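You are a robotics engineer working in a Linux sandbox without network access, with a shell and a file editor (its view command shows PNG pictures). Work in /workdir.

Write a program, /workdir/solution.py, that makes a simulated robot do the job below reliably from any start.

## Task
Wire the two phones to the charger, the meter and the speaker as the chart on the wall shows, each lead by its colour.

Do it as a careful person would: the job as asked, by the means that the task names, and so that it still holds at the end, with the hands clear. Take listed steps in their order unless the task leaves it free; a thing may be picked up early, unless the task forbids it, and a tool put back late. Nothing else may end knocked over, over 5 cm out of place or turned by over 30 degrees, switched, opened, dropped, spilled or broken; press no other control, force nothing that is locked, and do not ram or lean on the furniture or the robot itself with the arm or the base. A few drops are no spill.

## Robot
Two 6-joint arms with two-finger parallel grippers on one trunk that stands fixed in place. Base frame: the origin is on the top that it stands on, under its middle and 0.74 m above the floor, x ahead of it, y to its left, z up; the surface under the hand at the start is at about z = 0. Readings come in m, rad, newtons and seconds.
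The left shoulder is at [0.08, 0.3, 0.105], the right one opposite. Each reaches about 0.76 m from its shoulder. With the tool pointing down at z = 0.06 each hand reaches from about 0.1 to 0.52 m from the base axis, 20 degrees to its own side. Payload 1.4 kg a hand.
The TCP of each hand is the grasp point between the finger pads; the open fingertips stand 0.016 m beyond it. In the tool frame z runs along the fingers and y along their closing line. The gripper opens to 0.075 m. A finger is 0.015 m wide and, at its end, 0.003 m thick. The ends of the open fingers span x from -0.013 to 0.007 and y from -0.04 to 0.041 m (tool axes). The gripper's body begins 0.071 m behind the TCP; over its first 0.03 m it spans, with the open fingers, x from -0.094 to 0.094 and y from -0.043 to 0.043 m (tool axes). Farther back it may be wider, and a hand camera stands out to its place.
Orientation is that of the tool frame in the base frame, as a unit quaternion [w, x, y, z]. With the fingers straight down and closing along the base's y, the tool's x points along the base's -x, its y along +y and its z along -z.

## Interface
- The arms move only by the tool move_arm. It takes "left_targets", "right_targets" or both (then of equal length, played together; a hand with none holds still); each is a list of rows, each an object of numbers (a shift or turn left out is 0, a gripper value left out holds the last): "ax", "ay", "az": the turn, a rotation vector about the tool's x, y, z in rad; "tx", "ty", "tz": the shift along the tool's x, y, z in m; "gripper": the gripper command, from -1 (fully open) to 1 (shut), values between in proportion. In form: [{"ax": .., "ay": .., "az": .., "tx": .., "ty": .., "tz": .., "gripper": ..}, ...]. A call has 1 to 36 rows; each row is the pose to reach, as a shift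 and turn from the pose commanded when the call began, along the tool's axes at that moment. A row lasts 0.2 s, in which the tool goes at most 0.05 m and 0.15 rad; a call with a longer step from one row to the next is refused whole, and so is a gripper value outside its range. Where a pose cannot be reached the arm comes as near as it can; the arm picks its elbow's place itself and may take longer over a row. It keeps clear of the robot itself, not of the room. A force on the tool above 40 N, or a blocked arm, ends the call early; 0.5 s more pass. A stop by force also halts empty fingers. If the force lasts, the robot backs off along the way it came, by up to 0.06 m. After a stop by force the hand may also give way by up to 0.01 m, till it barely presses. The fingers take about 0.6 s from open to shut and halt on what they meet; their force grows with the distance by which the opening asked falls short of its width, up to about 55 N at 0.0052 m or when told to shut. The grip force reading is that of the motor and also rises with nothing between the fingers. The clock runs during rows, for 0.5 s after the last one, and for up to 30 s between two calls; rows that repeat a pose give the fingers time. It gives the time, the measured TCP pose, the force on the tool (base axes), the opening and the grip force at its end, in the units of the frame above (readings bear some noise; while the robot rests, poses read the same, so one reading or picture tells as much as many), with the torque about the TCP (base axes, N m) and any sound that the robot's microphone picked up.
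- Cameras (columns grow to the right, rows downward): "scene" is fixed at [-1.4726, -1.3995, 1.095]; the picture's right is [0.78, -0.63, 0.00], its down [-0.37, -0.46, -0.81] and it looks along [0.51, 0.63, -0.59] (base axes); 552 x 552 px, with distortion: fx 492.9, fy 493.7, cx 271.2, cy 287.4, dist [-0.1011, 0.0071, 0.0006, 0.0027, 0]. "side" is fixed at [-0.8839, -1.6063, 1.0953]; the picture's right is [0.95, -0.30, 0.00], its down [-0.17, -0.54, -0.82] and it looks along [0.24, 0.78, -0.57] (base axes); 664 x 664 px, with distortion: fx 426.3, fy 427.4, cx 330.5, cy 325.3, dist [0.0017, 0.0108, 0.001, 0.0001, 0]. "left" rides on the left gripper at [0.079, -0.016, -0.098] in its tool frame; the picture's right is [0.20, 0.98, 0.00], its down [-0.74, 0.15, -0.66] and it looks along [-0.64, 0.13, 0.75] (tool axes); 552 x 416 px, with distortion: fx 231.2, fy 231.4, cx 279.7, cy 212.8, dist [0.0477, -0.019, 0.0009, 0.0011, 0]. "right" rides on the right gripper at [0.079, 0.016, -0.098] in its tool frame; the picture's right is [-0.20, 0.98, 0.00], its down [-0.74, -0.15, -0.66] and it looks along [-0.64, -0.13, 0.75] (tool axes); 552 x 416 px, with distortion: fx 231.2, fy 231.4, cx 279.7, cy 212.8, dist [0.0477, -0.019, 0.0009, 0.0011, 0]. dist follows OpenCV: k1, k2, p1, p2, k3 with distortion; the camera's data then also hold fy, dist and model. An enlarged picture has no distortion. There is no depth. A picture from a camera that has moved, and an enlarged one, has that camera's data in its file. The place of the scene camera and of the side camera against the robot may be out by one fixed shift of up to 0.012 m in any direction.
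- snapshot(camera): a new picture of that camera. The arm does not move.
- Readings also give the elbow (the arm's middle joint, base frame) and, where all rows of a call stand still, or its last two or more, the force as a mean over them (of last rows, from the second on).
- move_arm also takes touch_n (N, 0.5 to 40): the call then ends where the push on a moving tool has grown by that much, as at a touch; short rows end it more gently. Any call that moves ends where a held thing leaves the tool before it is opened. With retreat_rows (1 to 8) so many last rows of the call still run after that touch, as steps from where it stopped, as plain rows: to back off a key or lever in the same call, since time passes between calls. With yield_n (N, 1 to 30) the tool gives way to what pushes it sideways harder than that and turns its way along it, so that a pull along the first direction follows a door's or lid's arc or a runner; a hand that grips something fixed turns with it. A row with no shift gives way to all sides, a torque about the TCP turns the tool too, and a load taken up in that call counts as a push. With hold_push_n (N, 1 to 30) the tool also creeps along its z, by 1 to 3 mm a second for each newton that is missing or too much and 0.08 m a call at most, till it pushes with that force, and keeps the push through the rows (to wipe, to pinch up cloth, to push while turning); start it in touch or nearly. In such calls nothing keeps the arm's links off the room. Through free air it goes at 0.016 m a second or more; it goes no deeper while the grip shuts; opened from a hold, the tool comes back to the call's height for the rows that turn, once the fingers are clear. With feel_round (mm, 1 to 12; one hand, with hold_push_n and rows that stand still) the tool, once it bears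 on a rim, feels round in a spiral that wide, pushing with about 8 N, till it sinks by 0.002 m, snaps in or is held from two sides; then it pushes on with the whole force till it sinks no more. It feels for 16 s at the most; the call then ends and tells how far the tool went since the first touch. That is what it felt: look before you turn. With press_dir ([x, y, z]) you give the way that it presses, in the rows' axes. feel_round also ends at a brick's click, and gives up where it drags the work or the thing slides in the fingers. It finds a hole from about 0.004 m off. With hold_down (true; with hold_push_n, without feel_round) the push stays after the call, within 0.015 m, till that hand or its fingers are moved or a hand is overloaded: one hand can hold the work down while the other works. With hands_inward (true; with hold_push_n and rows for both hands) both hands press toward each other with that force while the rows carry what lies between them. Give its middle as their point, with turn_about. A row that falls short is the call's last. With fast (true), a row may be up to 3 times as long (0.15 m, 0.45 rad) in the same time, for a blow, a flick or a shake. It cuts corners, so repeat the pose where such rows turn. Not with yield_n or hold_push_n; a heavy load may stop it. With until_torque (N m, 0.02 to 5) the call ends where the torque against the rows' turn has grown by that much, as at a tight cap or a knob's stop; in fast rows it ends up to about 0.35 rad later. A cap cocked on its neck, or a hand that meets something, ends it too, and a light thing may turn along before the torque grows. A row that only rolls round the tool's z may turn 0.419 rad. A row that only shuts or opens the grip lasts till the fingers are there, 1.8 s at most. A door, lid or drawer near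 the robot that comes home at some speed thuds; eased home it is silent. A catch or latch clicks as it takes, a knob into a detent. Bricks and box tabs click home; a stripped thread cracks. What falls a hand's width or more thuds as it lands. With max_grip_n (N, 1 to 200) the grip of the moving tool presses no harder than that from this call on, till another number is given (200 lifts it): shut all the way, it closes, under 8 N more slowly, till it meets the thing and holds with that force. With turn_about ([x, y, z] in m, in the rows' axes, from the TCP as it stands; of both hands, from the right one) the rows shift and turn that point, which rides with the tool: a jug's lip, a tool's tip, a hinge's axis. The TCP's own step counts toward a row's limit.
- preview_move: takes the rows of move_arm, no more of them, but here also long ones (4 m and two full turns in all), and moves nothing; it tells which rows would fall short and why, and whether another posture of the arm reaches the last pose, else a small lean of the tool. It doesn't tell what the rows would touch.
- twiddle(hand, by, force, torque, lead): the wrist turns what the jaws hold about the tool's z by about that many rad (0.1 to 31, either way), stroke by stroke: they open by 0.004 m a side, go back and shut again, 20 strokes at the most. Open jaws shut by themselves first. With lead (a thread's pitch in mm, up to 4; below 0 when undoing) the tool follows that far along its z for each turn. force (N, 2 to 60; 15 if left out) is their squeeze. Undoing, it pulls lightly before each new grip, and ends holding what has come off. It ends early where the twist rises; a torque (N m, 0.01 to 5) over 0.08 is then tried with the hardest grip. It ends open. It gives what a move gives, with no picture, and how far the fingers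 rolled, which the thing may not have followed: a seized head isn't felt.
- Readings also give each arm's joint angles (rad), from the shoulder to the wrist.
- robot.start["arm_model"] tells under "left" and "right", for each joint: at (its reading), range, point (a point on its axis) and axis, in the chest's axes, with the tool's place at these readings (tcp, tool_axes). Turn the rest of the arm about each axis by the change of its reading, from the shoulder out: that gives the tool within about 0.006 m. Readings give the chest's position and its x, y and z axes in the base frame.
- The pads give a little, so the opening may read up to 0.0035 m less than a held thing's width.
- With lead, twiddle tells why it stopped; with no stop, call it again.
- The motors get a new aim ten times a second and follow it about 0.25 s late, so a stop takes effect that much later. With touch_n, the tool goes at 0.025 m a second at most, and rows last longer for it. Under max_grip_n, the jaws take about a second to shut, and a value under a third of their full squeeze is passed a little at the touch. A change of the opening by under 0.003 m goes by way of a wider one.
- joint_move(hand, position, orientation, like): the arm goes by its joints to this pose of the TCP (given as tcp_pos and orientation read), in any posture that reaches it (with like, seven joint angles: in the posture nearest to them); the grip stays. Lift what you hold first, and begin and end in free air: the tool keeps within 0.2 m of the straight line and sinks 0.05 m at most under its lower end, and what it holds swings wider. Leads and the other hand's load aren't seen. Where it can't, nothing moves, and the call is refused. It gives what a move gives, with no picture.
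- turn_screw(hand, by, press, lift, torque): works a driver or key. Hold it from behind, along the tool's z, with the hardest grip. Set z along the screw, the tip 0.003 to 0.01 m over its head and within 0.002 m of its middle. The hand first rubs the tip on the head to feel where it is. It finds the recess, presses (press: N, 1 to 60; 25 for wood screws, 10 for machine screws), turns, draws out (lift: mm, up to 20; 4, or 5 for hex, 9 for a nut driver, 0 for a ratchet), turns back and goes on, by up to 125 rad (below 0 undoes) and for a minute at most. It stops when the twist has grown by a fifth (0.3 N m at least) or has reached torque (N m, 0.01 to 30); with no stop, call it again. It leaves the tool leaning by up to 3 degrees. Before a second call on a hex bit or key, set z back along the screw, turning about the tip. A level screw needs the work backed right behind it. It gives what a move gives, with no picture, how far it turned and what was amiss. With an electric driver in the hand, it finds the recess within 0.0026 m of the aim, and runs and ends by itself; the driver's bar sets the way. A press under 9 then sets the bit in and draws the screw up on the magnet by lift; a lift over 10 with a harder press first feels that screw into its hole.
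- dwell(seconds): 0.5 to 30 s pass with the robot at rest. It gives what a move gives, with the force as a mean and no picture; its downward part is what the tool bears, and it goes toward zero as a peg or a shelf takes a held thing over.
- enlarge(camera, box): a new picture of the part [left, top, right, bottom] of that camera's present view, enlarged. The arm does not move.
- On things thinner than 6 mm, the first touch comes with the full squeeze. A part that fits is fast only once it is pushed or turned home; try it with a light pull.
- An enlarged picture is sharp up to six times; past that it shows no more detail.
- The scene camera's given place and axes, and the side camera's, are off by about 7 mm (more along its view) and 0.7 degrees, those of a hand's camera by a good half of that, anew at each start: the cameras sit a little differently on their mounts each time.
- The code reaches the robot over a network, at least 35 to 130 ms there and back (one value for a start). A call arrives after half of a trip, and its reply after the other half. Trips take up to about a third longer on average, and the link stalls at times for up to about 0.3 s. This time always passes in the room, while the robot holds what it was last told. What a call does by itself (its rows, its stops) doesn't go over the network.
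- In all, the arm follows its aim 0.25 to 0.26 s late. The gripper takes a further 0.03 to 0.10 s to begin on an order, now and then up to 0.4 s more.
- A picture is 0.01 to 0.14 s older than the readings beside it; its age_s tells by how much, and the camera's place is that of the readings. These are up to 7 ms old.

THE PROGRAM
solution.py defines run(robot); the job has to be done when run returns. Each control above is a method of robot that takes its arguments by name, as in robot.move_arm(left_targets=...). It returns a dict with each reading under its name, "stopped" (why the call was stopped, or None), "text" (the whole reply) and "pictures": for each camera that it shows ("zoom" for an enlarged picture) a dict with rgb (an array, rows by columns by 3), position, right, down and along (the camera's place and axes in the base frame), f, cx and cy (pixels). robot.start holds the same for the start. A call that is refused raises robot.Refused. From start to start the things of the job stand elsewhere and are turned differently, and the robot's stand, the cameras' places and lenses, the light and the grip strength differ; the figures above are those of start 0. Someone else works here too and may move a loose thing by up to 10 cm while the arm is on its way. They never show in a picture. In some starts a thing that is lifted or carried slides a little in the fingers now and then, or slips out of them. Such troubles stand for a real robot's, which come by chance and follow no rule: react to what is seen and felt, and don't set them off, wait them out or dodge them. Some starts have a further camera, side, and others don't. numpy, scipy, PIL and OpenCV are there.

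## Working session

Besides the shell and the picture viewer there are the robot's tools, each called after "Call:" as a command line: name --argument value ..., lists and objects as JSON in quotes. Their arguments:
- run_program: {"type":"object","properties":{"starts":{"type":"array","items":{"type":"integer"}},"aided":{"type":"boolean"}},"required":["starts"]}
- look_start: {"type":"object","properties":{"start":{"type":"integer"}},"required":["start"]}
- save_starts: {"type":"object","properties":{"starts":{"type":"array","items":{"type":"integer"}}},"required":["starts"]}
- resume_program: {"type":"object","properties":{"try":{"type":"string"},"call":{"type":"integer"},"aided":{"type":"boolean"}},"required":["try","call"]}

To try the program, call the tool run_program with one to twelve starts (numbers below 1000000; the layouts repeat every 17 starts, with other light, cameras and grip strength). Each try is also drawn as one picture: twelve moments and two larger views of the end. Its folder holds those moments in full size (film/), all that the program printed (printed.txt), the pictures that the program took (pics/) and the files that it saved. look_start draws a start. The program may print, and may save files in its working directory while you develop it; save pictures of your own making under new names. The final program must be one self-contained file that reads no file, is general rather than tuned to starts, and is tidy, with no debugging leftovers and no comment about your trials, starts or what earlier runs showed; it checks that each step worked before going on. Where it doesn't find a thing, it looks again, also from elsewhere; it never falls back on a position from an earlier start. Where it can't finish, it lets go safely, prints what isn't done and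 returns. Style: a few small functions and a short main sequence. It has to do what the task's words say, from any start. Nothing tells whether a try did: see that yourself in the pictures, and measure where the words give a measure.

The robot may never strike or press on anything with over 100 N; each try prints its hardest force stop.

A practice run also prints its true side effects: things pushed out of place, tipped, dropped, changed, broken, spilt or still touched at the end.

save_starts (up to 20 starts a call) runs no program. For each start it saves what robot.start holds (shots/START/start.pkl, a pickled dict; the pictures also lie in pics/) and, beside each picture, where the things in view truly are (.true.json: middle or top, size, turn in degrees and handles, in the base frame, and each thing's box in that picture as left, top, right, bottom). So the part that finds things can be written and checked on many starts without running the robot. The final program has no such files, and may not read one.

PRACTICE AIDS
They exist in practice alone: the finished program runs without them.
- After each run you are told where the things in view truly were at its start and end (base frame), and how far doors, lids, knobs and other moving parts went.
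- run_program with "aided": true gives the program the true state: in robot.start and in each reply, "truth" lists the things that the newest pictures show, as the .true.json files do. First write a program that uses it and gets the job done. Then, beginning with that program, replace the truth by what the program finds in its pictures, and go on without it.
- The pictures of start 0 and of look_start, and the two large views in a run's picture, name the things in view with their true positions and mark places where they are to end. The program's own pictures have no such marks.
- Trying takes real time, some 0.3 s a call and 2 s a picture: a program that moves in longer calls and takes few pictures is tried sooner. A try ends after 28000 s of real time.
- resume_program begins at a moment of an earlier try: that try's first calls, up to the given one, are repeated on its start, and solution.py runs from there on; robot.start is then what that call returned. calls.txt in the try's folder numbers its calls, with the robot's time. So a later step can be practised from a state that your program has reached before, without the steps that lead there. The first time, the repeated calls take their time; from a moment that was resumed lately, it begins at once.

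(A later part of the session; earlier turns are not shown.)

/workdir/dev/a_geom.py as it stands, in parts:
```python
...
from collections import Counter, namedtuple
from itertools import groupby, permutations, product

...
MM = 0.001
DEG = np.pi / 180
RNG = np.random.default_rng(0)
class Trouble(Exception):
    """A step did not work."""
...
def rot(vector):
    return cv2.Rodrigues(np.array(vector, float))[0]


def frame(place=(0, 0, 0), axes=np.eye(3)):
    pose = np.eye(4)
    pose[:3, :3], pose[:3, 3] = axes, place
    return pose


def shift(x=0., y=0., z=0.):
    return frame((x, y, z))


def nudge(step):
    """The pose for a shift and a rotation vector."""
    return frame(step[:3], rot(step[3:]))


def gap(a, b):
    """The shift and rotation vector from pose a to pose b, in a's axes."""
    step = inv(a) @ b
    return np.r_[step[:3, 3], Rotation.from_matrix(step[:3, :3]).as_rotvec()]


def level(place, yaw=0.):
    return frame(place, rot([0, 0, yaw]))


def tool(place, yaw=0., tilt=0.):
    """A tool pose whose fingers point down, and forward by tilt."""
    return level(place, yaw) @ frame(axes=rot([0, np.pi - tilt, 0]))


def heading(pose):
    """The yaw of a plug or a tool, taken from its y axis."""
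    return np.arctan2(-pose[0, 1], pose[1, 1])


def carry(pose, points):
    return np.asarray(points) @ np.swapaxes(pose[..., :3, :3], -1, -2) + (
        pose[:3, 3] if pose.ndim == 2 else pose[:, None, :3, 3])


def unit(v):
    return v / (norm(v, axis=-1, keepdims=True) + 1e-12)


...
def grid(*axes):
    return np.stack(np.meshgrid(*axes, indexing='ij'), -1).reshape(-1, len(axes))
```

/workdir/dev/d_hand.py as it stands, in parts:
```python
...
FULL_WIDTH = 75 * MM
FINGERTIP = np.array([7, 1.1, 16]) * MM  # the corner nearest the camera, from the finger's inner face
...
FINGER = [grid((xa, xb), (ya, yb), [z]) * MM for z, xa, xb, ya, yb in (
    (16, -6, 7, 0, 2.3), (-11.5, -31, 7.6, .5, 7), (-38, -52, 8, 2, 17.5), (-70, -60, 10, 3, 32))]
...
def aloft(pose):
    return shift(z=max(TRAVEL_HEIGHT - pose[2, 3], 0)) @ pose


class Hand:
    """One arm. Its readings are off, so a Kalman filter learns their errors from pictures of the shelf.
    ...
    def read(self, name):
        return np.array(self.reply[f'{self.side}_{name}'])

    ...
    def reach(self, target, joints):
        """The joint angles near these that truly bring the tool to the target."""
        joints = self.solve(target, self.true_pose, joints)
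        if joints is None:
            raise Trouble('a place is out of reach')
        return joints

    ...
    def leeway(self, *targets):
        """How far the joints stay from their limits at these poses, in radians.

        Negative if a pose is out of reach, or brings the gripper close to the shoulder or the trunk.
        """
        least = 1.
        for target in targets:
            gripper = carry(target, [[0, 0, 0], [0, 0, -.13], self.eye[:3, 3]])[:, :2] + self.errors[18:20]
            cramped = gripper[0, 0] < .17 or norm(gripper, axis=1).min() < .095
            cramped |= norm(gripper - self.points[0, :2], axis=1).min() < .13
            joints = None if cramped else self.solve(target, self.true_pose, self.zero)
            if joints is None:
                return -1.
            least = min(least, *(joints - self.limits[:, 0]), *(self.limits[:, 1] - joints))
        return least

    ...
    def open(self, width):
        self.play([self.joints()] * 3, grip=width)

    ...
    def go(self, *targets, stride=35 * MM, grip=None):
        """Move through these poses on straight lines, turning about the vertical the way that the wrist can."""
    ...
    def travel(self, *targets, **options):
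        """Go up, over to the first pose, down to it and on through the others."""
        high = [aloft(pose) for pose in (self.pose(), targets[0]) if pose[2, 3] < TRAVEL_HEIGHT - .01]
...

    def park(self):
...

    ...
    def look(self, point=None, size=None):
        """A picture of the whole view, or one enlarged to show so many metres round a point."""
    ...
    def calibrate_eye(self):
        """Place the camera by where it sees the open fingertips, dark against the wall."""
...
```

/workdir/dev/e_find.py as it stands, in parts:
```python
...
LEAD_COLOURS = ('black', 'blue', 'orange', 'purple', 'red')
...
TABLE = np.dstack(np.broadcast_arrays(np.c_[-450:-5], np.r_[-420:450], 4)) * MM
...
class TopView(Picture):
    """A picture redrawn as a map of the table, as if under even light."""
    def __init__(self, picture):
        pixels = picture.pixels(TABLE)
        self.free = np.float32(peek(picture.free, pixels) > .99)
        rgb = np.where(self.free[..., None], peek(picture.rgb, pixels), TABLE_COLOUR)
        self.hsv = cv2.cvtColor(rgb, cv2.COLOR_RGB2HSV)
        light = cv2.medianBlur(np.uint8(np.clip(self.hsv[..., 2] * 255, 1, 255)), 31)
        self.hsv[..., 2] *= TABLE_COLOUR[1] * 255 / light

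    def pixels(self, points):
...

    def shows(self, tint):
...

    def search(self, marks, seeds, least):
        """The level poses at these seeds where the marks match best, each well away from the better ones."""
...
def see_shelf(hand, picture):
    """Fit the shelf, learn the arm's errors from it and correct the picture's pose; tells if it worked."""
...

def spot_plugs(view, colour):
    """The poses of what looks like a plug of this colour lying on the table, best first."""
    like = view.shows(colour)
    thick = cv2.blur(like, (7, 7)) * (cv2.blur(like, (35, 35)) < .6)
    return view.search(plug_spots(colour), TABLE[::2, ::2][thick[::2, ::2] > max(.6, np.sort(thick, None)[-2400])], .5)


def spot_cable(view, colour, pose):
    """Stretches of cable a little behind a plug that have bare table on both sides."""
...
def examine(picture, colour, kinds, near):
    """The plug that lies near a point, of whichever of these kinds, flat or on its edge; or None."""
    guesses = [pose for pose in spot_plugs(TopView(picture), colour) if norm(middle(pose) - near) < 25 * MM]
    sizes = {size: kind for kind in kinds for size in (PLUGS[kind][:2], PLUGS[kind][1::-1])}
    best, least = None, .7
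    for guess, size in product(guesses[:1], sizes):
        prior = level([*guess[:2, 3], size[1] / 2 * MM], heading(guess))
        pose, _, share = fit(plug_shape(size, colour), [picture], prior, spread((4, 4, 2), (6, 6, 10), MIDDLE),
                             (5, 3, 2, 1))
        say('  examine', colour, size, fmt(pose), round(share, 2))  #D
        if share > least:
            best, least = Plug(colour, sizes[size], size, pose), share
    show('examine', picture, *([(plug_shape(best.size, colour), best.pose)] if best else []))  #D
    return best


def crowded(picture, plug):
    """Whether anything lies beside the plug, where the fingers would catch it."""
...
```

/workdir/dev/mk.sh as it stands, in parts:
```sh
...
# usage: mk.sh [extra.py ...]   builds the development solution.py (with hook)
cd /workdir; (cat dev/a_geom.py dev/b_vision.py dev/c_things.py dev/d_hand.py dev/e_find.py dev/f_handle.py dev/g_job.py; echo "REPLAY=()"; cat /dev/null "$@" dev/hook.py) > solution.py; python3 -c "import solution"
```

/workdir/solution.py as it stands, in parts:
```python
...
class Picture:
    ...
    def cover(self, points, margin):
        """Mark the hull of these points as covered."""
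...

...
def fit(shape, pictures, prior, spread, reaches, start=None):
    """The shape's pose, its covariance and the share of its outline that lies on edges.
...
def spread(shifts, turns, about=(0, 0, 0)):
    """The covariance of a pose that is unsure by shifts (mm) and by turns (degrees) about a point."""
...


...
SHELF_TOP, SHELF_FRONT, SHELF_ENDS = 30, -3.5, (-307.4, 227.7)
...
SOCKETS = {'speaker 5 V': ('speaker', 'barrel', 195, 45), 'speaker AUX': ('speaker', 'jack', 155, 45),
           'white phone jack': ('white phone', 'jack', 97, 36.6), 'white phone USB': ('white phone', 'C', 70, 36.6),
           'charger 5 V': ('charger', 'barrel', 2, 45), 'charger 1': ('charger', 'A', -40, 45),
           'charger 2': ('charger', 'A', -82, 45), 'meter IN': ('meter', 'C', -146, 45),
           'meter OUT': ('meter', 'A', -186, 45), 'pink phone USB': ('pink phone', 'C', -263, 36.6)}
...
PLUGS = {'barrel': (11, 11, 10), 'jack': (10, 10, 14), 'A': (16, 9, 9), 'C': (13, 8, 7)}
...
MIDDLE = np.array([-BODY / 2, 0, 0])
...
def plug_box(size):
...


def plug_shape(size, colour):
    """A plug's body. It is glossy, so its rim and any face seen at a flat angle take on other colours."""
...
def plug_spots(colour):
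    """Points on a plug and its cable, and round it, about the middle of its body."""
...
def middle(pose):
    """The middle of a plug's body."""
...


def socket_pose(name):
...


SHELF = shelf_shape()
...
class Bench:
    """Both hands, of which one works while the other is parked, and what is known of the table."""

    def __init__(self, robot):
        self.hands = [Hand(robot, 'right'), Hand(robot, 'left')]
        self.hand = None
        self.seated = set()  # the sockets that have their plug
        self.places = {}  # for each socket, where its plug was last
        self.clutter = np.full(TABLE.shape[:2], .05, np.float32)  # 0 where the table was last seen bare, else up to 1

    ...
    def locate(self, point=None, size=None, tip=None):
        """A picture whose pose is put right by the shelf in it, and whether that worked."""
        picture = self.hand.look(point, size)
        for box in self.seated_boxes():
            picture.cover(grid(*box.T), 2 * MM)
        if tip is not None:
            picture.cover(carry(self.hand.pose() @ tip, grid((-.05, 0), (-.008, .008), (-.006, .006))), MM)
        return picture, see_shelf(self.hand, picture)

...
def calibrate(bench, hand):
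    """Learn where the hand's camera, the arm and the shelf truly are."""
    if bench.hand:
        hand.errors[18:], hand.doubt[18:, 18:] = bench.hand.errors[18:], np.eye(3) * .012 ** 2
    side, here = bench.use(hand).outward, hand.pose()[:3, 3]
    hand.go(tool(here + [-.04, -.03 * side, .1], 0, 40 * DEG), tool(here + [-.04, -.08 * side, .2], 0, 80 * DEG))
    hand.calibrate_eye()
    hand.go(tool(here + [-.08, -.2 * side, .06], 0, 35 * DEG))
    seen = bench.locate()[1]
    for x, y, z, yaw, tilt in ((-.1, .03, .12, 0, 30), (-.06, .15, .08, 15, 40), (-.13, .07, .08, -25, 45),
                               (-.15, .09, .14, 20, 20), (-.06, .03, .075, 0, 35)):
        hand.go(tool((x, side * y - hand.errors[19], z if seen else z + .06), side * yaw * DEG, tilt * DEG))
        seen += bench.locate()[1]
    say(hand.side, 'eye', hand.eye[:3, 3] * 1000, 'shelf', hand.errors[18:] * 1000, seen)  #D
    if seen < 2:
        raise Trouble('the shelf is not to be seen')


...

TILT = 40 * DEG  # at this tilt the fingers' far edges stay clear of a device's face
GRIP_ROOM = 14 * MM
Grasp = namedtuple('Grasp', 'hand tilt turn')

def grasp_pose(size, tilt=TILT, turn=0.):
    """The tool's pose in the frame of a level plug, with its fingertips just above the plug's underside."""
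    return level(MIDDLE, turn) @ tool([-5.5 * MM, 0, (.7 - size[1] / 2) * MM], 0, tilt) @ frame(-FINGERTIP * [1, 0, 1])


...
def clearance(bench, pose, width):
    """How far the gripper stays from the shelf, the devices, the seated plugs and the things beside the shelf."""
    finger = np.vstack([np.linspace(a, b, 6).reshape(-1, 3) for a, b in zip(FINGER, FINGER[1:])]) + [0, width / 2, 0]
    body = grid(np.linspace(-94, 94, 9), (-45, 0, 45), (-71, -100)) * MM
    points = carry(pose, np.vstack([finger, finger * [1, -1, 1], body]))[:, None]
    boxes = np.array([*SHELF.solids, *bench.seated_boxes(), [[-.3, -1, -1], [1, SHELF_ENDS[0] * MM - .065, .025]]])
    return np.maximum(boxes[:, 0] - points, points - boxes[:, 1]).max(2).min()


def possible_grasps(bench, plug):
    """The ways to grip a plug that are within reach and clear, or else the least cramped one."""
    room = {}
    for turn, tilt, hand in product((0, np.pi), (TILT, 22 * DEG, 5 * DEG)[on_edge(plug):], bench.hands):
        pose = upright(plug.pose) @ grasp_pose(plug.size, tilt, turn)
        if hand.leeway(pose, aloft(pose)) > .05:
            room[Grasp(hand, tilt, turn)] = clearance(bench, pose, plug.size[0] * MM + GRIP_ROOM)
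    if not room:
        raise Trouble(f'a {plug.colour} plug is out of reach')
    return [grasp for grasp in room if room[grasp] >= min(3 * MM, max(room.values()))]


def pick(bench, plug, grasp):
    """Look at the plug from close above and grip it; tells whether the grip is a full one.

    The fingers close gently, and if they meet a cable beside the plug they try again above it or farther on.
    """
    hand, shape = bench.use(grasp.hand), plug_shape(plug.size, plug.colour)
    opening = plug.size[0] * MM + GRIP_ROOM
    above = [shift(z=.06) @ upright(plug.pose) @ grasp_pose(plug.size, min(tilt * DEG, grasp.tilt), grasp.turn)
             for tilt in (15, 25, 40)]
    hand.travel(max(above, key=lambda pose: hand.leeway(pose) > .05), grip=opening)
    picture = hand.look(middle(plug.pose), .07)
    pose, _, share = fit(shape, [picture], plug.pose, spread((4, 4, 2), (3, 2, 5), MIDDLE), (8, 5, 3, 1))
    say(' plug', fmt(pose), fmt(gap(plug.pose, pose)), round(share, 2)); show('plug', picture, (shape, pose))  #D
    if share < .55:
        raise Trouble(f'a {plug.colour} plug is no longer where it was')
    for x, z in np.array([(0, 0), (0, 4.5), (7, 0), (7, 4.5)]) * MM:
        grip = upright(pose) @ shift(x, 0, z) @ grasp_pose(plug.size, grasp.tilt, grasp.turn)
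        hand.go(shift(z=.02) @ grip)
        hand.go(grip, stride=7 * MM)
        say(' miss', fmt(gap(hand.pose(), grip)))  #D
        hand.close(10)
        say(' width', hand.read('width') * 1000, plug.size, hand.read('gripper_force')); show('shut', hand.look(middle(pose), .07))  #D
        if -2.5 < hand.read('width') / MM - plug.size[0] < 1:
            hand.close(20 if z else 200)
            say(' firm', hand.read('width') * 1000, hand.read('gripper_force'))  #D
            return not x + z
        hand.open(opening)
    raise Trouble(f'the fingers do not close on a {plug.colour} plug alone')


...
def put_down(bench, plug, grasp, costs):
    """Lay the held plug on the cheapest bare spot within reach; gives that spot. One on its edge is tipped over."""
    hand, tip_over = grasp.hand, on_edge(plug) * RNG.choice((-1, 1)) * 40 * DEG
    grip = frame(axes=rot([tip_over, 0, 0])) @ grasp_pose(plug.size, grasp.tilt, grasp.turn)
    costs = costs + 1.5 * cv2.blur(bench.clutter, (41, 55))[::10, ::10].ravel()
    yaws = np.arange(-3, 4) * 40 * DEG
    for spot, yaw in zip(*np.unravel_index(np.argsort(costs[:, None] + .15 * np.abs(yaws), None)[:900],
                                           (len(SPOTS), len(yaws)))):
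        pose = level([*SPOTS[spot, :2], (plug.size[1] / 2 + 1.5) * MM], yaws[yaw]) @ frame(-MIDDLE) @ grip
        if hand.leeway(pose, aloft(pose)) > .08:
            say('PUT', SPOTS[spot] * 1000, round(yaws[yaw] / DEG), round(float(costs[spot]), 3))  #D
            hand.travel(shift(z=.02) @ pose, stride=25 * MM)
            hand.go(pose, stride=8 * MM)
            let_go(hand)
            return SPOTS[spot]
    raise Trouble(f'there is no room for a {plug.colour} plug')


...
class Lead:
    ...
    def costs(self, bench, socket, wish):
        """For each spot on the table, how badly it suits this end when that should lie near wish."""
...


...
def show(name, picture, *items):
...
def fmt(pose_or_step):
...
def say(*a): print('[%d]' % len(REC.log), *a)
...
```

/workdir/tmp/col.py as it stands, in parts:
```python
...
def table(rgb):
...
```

View /workdir/tmp/b.png

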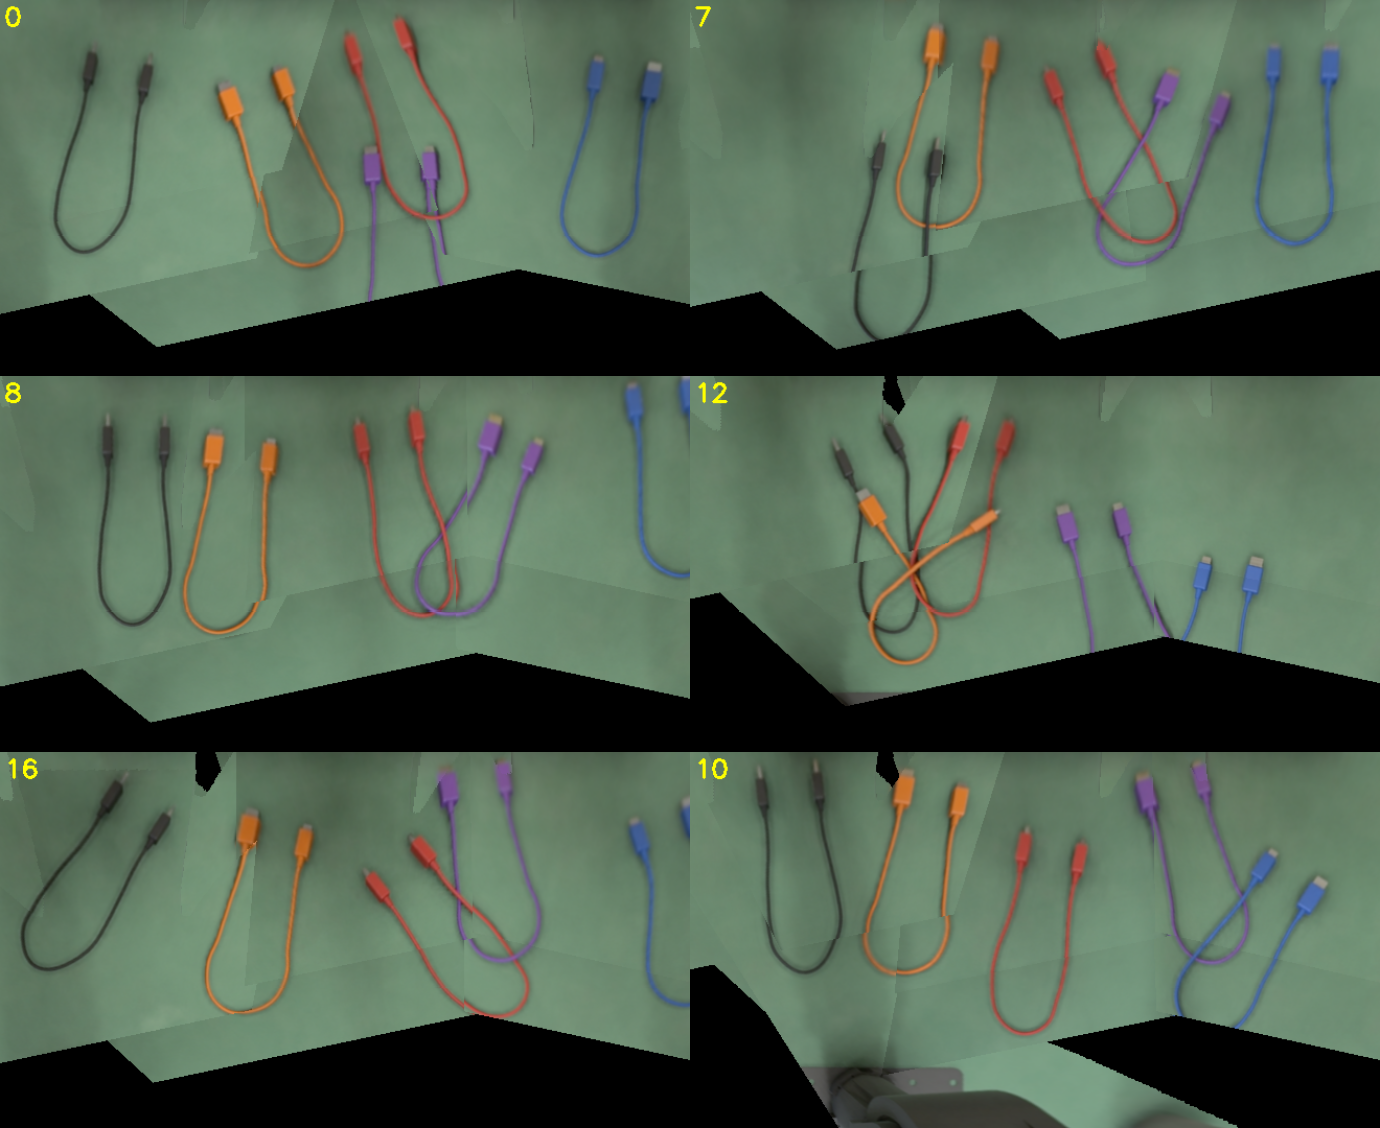

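View /workdir/tmp/a.png

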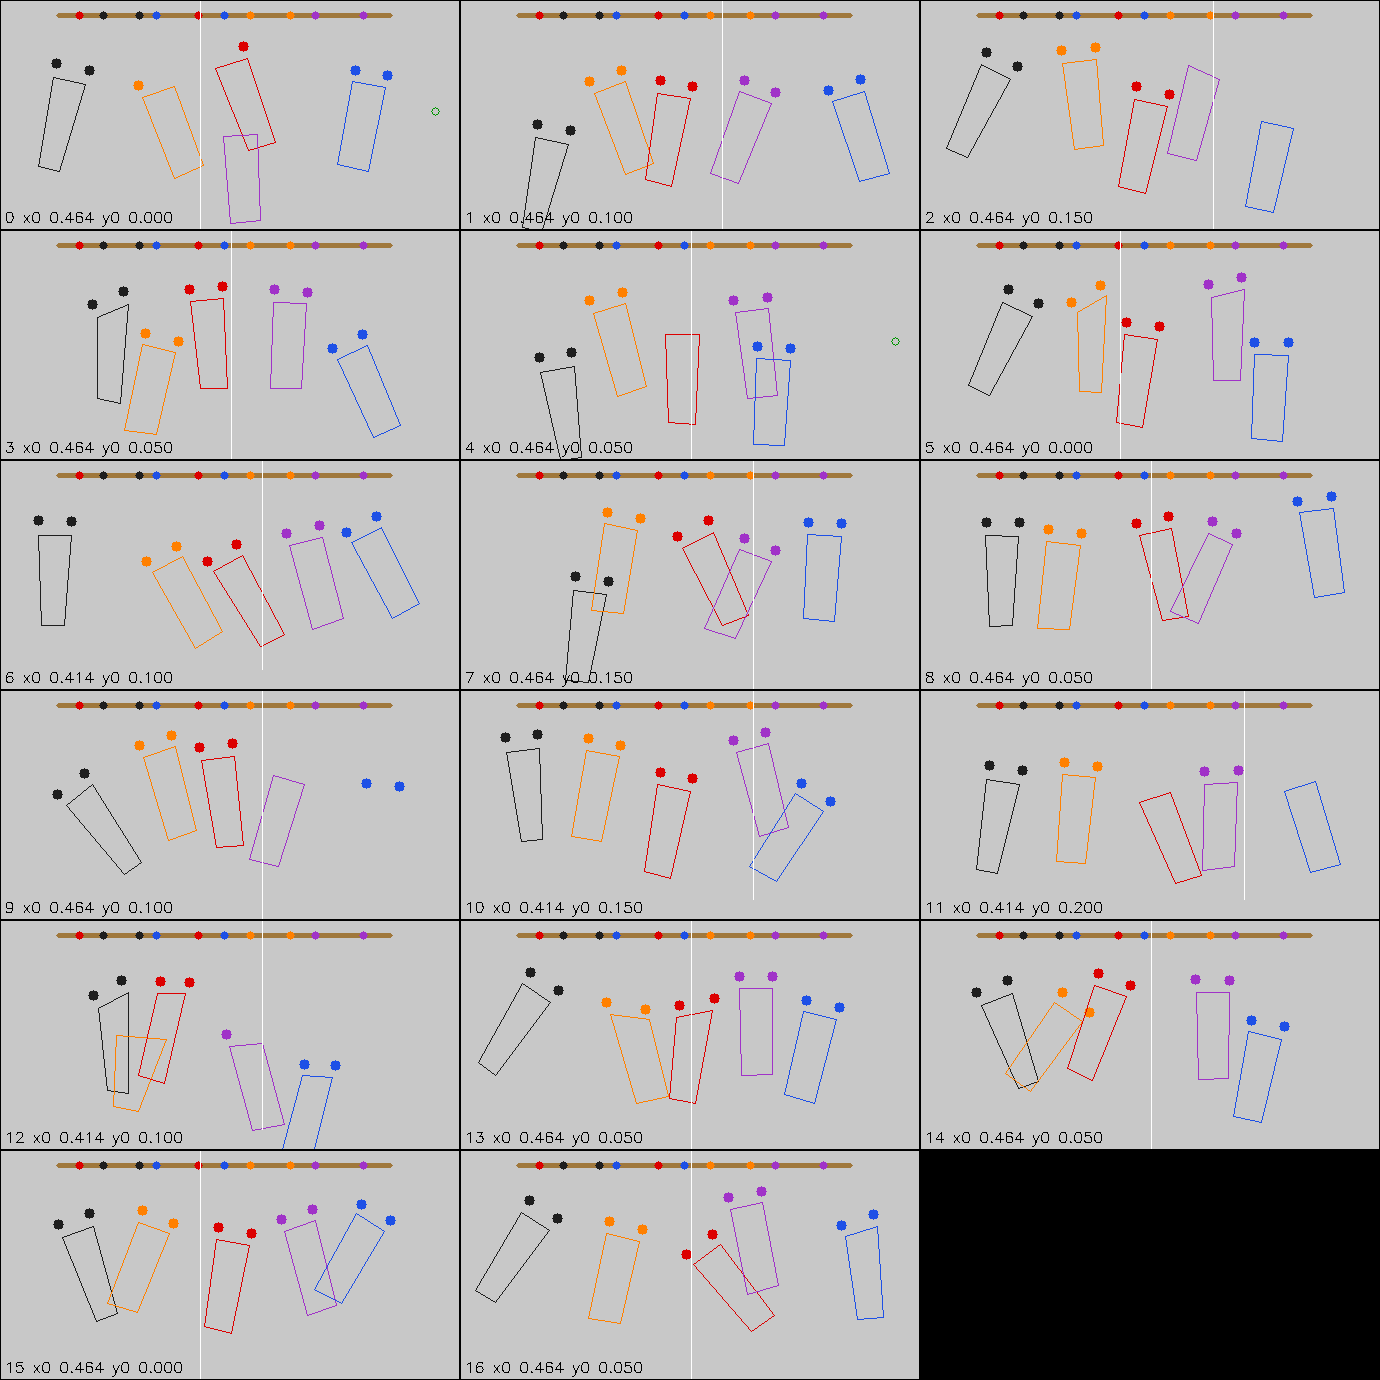

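```bash
cd /workdir && python3 - <<'EOF'
import re
def sub(path, old, new, count=1):
    s=open(path).read(); assert s.count(old)>=1,(path,old); open(path,'w').write(s.replace(old,new,count))
sub('dev/a_geom.py','from itertools import groupby, permutations, product','from contextlib import suppress\nfrom itertools import permutations, product')
sub('dev/d_hand.py','''            gripper = carry(target, [[0, 0, 0], [0, 0, -.13], self.eye[:3, 3]])[:, :2] + self.errors[18:20]
            cramped = gripper[0, 0] < .17 or norm(gripper, axis=1).min() < .095
            cramped |= norm(gripper - self.points[0, :2], axis=1).min() < .13
''','''            gripper = carry(target, [[0, 0, 0], [0, 0, -.13], self.eye[:3, 3]]) + self.errors[18:]
            shoulder = np.clip(gripper, [*self.points[0, :2], 0], [*self.points[0, :2], .18])
            cramped = gripper[0, 0] < .17 or norm(gripper[:, :2], axis=1).min() < .095
            cramped |= norm(gripper - shoulder, axis=1).min() < .13
''')
sub('dev/e_find.py','''        pixels = picture.pixels(TABLE)
        self.free''','''        pixels, self.pose = picture.pixels(TABLE), picture.pose
        self.free''')
sub('dev/e_find.py','''def spot_plugs(view, colour):
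    """The poses of what looks like a plug of this colour lying on the table, best first."""
    like = view.shows(colour)
    thick = cv2.blur(like, (7, 7)) * (cv2.blur(like, (35, 35)) < .6)
    return view.search(plug_spots(colour), TABLE[::2, ::2][thick[::2, ::2] > max(.6, np.sort(thick, None)[-2400])], .5)
''','''def spot_plugs(view, colour, least):
    """The poses of what looks like a plug of this colour lying on the table, best first."""
    like = view.shows(colour)
    thick = (cv2.blur(like, (7, 7)) * (cv2.blur(like, (35, 35)) < .6))[::2, ::2]
    return view.search(plug_spots(colour), TABLE[::2, ::2][thick > max(.6, np.sort(thick, None)[-600])], least)
''')
sub('dev/e_find.py','spot_plugs(TopView(picture), colour) if','spot_plugs(TopView(picture), colour, .4) if')
EOF
cat > dev/f_handle.py <<'EOF'


# ---------------------------------------------------------------- the bench

SEARCH_PLACES = grid((-.11, -.24), np.linspace(-.33, .33, 6), [0])


class Bench:
    """Both hands, of which one works while the other is parked, and what is known of the table."""

    def __init__(self, robot):
        self.hands = [Hand(robot, 'right'), Hand(robot, 'left')]
        self.hand = None
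        self.mishaps = (Trouble, robot.Refused)
        self.seated = set()  # the sockets that have their plug
        self.tried = []  # the places where a grip is not to be counted on again
        self.maps = {colour: np.zeros(TABLE.shape[:2], np.float32) for colour in LEAD_COLOURS}

    def use(self, hand):
        if self.hand not in (None, hand):
            self.hand.park()
        self.hand = hand
        return hand

    def seated_boxes(self):
        return [carry(socket_pose(name), plug_box(PLUGS[SOCKETS[name][1]])) for name in self.seated]

    def tries(self, plug):
        return sum(norm(place - middle(plug.pose)) < 10 * MM for place in self.tried)

    def locate(self, point=None, size=None, tip=None):
        """A picture whose pose is put right by the shelf in it, and whether that worked."""
        picture = self.hand.look(point, size)
        for box in self.seated_boxes():
            picture.cover(grid(*box.T), 2 * MM)
        if tip is not None:
            picture.cover(carry(self.hand.pose() @ tip, grid((-.05, 0), (-.008, .008), (-.006, .006))), MM)
        return picture, see_shelf(self.hand, picture)

    def look_over(self, place):
        """A top view of the table round a place, or None if no hand can take it. It updates the leads' maps."""
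        hands = sorted(self.hands, key=lambda hand: hand is not self.hand)
        for yaw, hand, tilt in product((0, 35, -35, 70, -70), hands, (12, 22, 0, -10)):
            pose = tool((0, 0, 0), yaw * DEG, tilt * DEG)
            sight = carry(pose, [-.36, 0, 1])
            pose = frame([*place[:2], 0] + .23 * sight / sight[2]) @ pose @ frame(-hand.eye[:3, 3])
            if hand.leeway(pose) > .08:
                self.use(hand).travel(pose)
                picture = self.locate()[0]
                show('over', picture)  #D
                view = TopView(picture)
                sharp = (view.free > 0) & (norm(TABLE[..., :2] - place[:2], axis=2) < .22)
                for colour, shown in self.maps.items():
                    shown[sharp] = view.shows(colour)[sharp]
                return view
        return None


def calibrate(bench, hand):
    """Learn where the hand's camera, the arm and the shelf truly are."""
    if bench.hand:
        hand.errors[18:], hand.doubt[18:, 18:] = bench.hand.errors[18:], np.eye(3) * .012 ** 2
    side, here = bench.use(hand).outward, hand.pose()[:3, 3]
    hand.go(tool(here + [-.04, -.03 * side, .1], 0, 40 * DEG), tool(here + [-.04, -.08 * side, .2], 0, 80 * DEG))
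    hand.calibrate_eye()
    hand.go(tool(here + [-.08, -.2 * side, .06], 0, 35 * DEG))
    seen = bench.locate()[1]
    for x, y, z, yaw, tilt in ((-.1, .03, .12, 0, 30), (-.06, .15, .08, 15, 40), (-.13, .07, .08, -25, 45),
                               (-.15, .09, .14, 20, 20), (-.06, .03, .075, 0, 35)):
        hand.go(tool((x, side * y - hand.errors[19], z if seen else z + .06), side * yaw * DEG, tilt * DEG))
        seen += bench.locate()[1]
    say(hand.side, 'eye', hand.eye[:3, 3] * 1000, 'shelf', hand.errors[18:] * 1000, seen)  #D
    if seen < 2:
        raise Trouble('the shelf is not to be seen')


def find_plugs(bench, colour, kinds, start):
    """Search the table, from start outward, for a lead's loose plugs and for free cable behind them."""
    plugs, cables = [], []
    for looks, place in enumerate([start, *sorted(SEARCH_PLACES, key=lambda place: norm(place - start))]):
        view = bench.look_over(place)
        for guess in spot_plugs(view, colour, .55) if view else ():
            if len(plugs) < len(kinds) and all(norm(middle(guess) - middle(plug.pose)) > 12 * MM for plug in plugs):
                close = bench.hand.look(middle(guess), .1)
                close.pose = view.pose
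                plugs += filter(None, [examine(close, colour, kinds, middle(guess))])
                cables += spot_cable(view, colour, guess)
        if len(plugs) == len(kinds) or plugs and looks >= 1 or cables and looks >= 3:
            return plugs + cables
    raise Trouble(f'no loose {colour} plug is to be seen')


# ---------------------------------------------------------------- gripping a plug

TILT = 40 * DEG  # at this tilt the fingers' far edges stay clear of a device's face
GRIP_ROOM = 10 * MM
SPOTS = TABLE[::10, ::10].reshape(-1, 3)
Grasp = namedtuple('Grasp', 'hand tilt turn')


def grasp_pose(size, tilt=TILT, turn=0.):
    """The tool's pose in the frame of a level plug, with its fingertips just above the plug's underside."""
    return level(MIDDLE, turn) @ tool([-5.5 * MM, 0, (.7 - size[1] / 2) * MM], 0, tilt) @ frame(-FINGERTIP * [1, 0, 1])


def upright(pose, pitch=0.):
    return level(middle(pose), heading(pose)) @ frame(axes=rot([0, pitch, 0])) @ frame(-MIDDLE)


def on_edge(plug):
    return plug.size[0] < plug.size[1]


def clearance(bench, pose, width):
    """How far the gripper stays from the shelf, the devices, the seated plugs and the things beside the shelf."""
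    finger = np.vstack([np.linspace(a, b, 6).reshape(-1, 3) for a, b in zip(FINGER, FINGER[1:])]) + [0, width / 2, 0]
    body = grid(np.linspace(-94, 94, 9), (-45, 0, 45), (-71, -100)) * MM
    points = carry(pose, np.vstack([finger, finger * [1, -1, 1], body]))[:, None]
    boxes = np.array([*SHELF.solids, *bench.seated_boxes(), [[-.3, -1, -1], [1, SHELF_ENDS[0] * MM - .065, .025]]])
    return np.maximum(boxes[:, 0] - points, points - boxes[:, 1]).max(2).min()


def possible_grasps(bench, plug):
    """The ways to grip a plug that are within reach and clear, or else the least cramped one."""
    room = {}
    for turn, tilt, hand in product((0, np.pi), (TILT, 22 * DEG, 5 * DEG)[on_edge(plug):], bench.hands):
        pose = upright(plug.pose) @ grasp_pose(plug.size, tilt, turn)
        if hand.leeway(pose, aloft(pose)) > .05:
            room[Grasp(hand, tilt, turn)] = clearance(bench, pose, plug.size[0] * MM + GRIP_ROOM)
    return [grasp for grasp in room if room[grasp] >= min(3 * MM, max(room.values()))]


def look_close(bench, plug):
    """The pose to grip a plug in, as seen from just above it."""
    picture, shape = bench.hand.look(middle(plug.pose), .07), plug_shape(plug.size, plug.colour)
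    if plug.kind == 'cable':
        pose = follow_cable(picture, plug)
        return shift(z=-3 * MM) @ pose
    pose, _, share = fit(shape, [picture], plug.pose, spread((4, 4, 2), (3, 3, 5), MIDDLE), (8, 5, 3, 1))
    say(' plug', fmt(pose), fmt(gap(plug.pose, pose)), round(share, 2)); show('plug', picture, (shape, pose))  #D
    if share < .55:
        raise Trouble(f'a {plug.colour} plug is no longer where it was')
    if crowded(picture, plug._replace(pose=pose)) and bench.tries(plug) < 2:
        raise Trouble(f'something lies against a {plug.colour} plug')
    return shift(z=-1.2 * MM) @ upright(pose, np.clip(-pose[2, 0], -2 * DEG, 20 * DEG))


def pick(bench, plug, grasp):
    """Grip a plug firmly, or a cable lightly."""
    hand = bench.use(grasp.hand)
    above = [shift(z=.06) @ upright(plug.pose) @ grasp_pose(plug.size, min(tilt * DEG, grasp.tilt), grasp.turn)
             for tilt in (15, 25, 40)]
    bench.tried.append(middle(plug.pose))
    hand.travel(max(above, key=lambda pose: hand.leeway(pose) > .05), grip=plug.size[0] * MM + GRIP_ROOM)
    grip = look_close(bench, plug) @ grasp_pose(plug.size, grasp.tilt, grasp.turn)
    hand.go(shift(z=.02) @ grip)
    hand.go(grip, stride=7 * MM)
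    say(' miss', fmt(gap(hand.pose(), grip)))  #D
    if plug.kind == 'cable':
        hand.open(2 * MM)
        say(' width', hand.read('width') * 1000, plug.size, hand.read('gripper_force')); show('shut', hand.look(middle(plug.pose), .07))  #D
        return
    hand.close(10)
    say(' width', hand.read('width') * 1000, plug.size, hand.read('gripper_force')); show('shut', hand.look(middle(plug.pose), .07))  #D
    if not -2.5 < hand.read('width') / MM - plug.size[0] < 1:
        raise Trouble(f'the fingers do not close on a {plug.colour} plug alone')
    hand.close(200)
    bench.tried.pop()


def let_go(hand):
    hand.open(min(hand.read('width') + 9 * MM, FULL_WIDTH))
    hand.go(shift(z=.05) @ hand.pose() @ shift(z=-.015))


def high_pose(hand, place, turn):
    """A pose at a place in the air, with the held plug pointing away from the shoulder and up no more than it must."""
    away = place + hand.errors[18:] - hand.points[0]
    for aside, tilt in product((0, 25, -25), (*range(40, 125, 5), 30, 20)):
        pose = tool(place, np.arctan2(away[1], away[0]) + aside * DEG, tilt * DEG)
        if hand.leeway(pose) > .1:
            return pose
    return None


def lift_and_lay(hand, plug, landing, side):
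    """Lift a lead till it hangs clear of the others, then lay its lower plug on a spot and draw away to one side."""
    def way(*places):
        return [pose for place in places if (pose := high_pose(hand, np.array(place), 0)) is not None]

    here, short = hand.pose(), CABLE_GRIP * (plug.kind == 'cable')
    x, y = landing[:2] + .04 * unit(landing[:2] + hand.errors[18:20] - hand.points[0, :2])
    top = way((x, y, .46))
    if not top:
        raise Trouble('a place is out of reach')
    hand.go(aloft(here), *way(*[(-.14, here[1, 3], z) for z in (.22, .34, .46)]), stride=25 * MM)
    hand.go(*top, stride=20 * MM)
    hand.robot.dwell(seconds=1)
    hand.go(*way((x, y, .38 - short), (x - .04, y + side * .1, .27 - short), (x - .08, y + side * .13, .15)),
            stride=15 * MM)


def put_down(bench, plug, grasp, costs):
    """Lay the held plug on the cheapest spot within reach; gives that spot. One on its edge is tipped over."""
    hand, tip_over = grasp.hand, on_edge(plug) * RNG.choice((-1, 1)) * 40 * DEG
    grip = nudge([-CABLE_GRIP * (plug.kind == 'cable'), 0, 0, tip_over, 0, 0]) @ grasp_pose(plug.size, *grasp[1:])
    yaws = np.arange(-3, 4) * 40 * DEG
    for spot, yaw in zip(*np.unravel_index(np.argsort(costs[:, None] + .15 * np.abs(yaws), None)[:1500],
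                                           (len(SPOTS), len(yaws)))):
        pose = level([*SPOTS[spot, :2], (plug.size[1] / 2 + 1.5) * MM], yaws[yaw]) @ frame(-MIDDLE) @ grip
        if hand.leeway(pose, aloft(pose)) > .08:
            say('PUT', SPOTS[spot] * 1000, round(yaws[yaw] / DEG), round(float(costs[spot]), 3))  #D
            hand.travel(shift(z=.02) @ pose, stride=25 * MM)
            hand.go(pose, stride=8 * MM)
            let_go(hand)
            return SPOTS[spot]
    raise Trouble(f'there is no room for a {plug.colour} plug')
EOF
sed -n '/-- plugging in/,$p' dev_old3/f_handle.py > tmp/plugin_part.py; diff <(sed -n '/-- plugging in/,$p' runs/018_start13/solution.py | head -5) <(head -5 tmp/plugin_part.py); grep -n "AIM_HIGH" tmp/plugin_part.py
```

```text
4:STAND_OFF, AIM_HIGH = 3 * MM, .6 * MM
64:        depth, *aside = tip_now() - [0, 0, AIM_HIGH]
86:        if push(bench, tip, seat, aim(bench, tip, seat, shift(-STAND_OFF, 0, AIM_HIGH + lift))):
```

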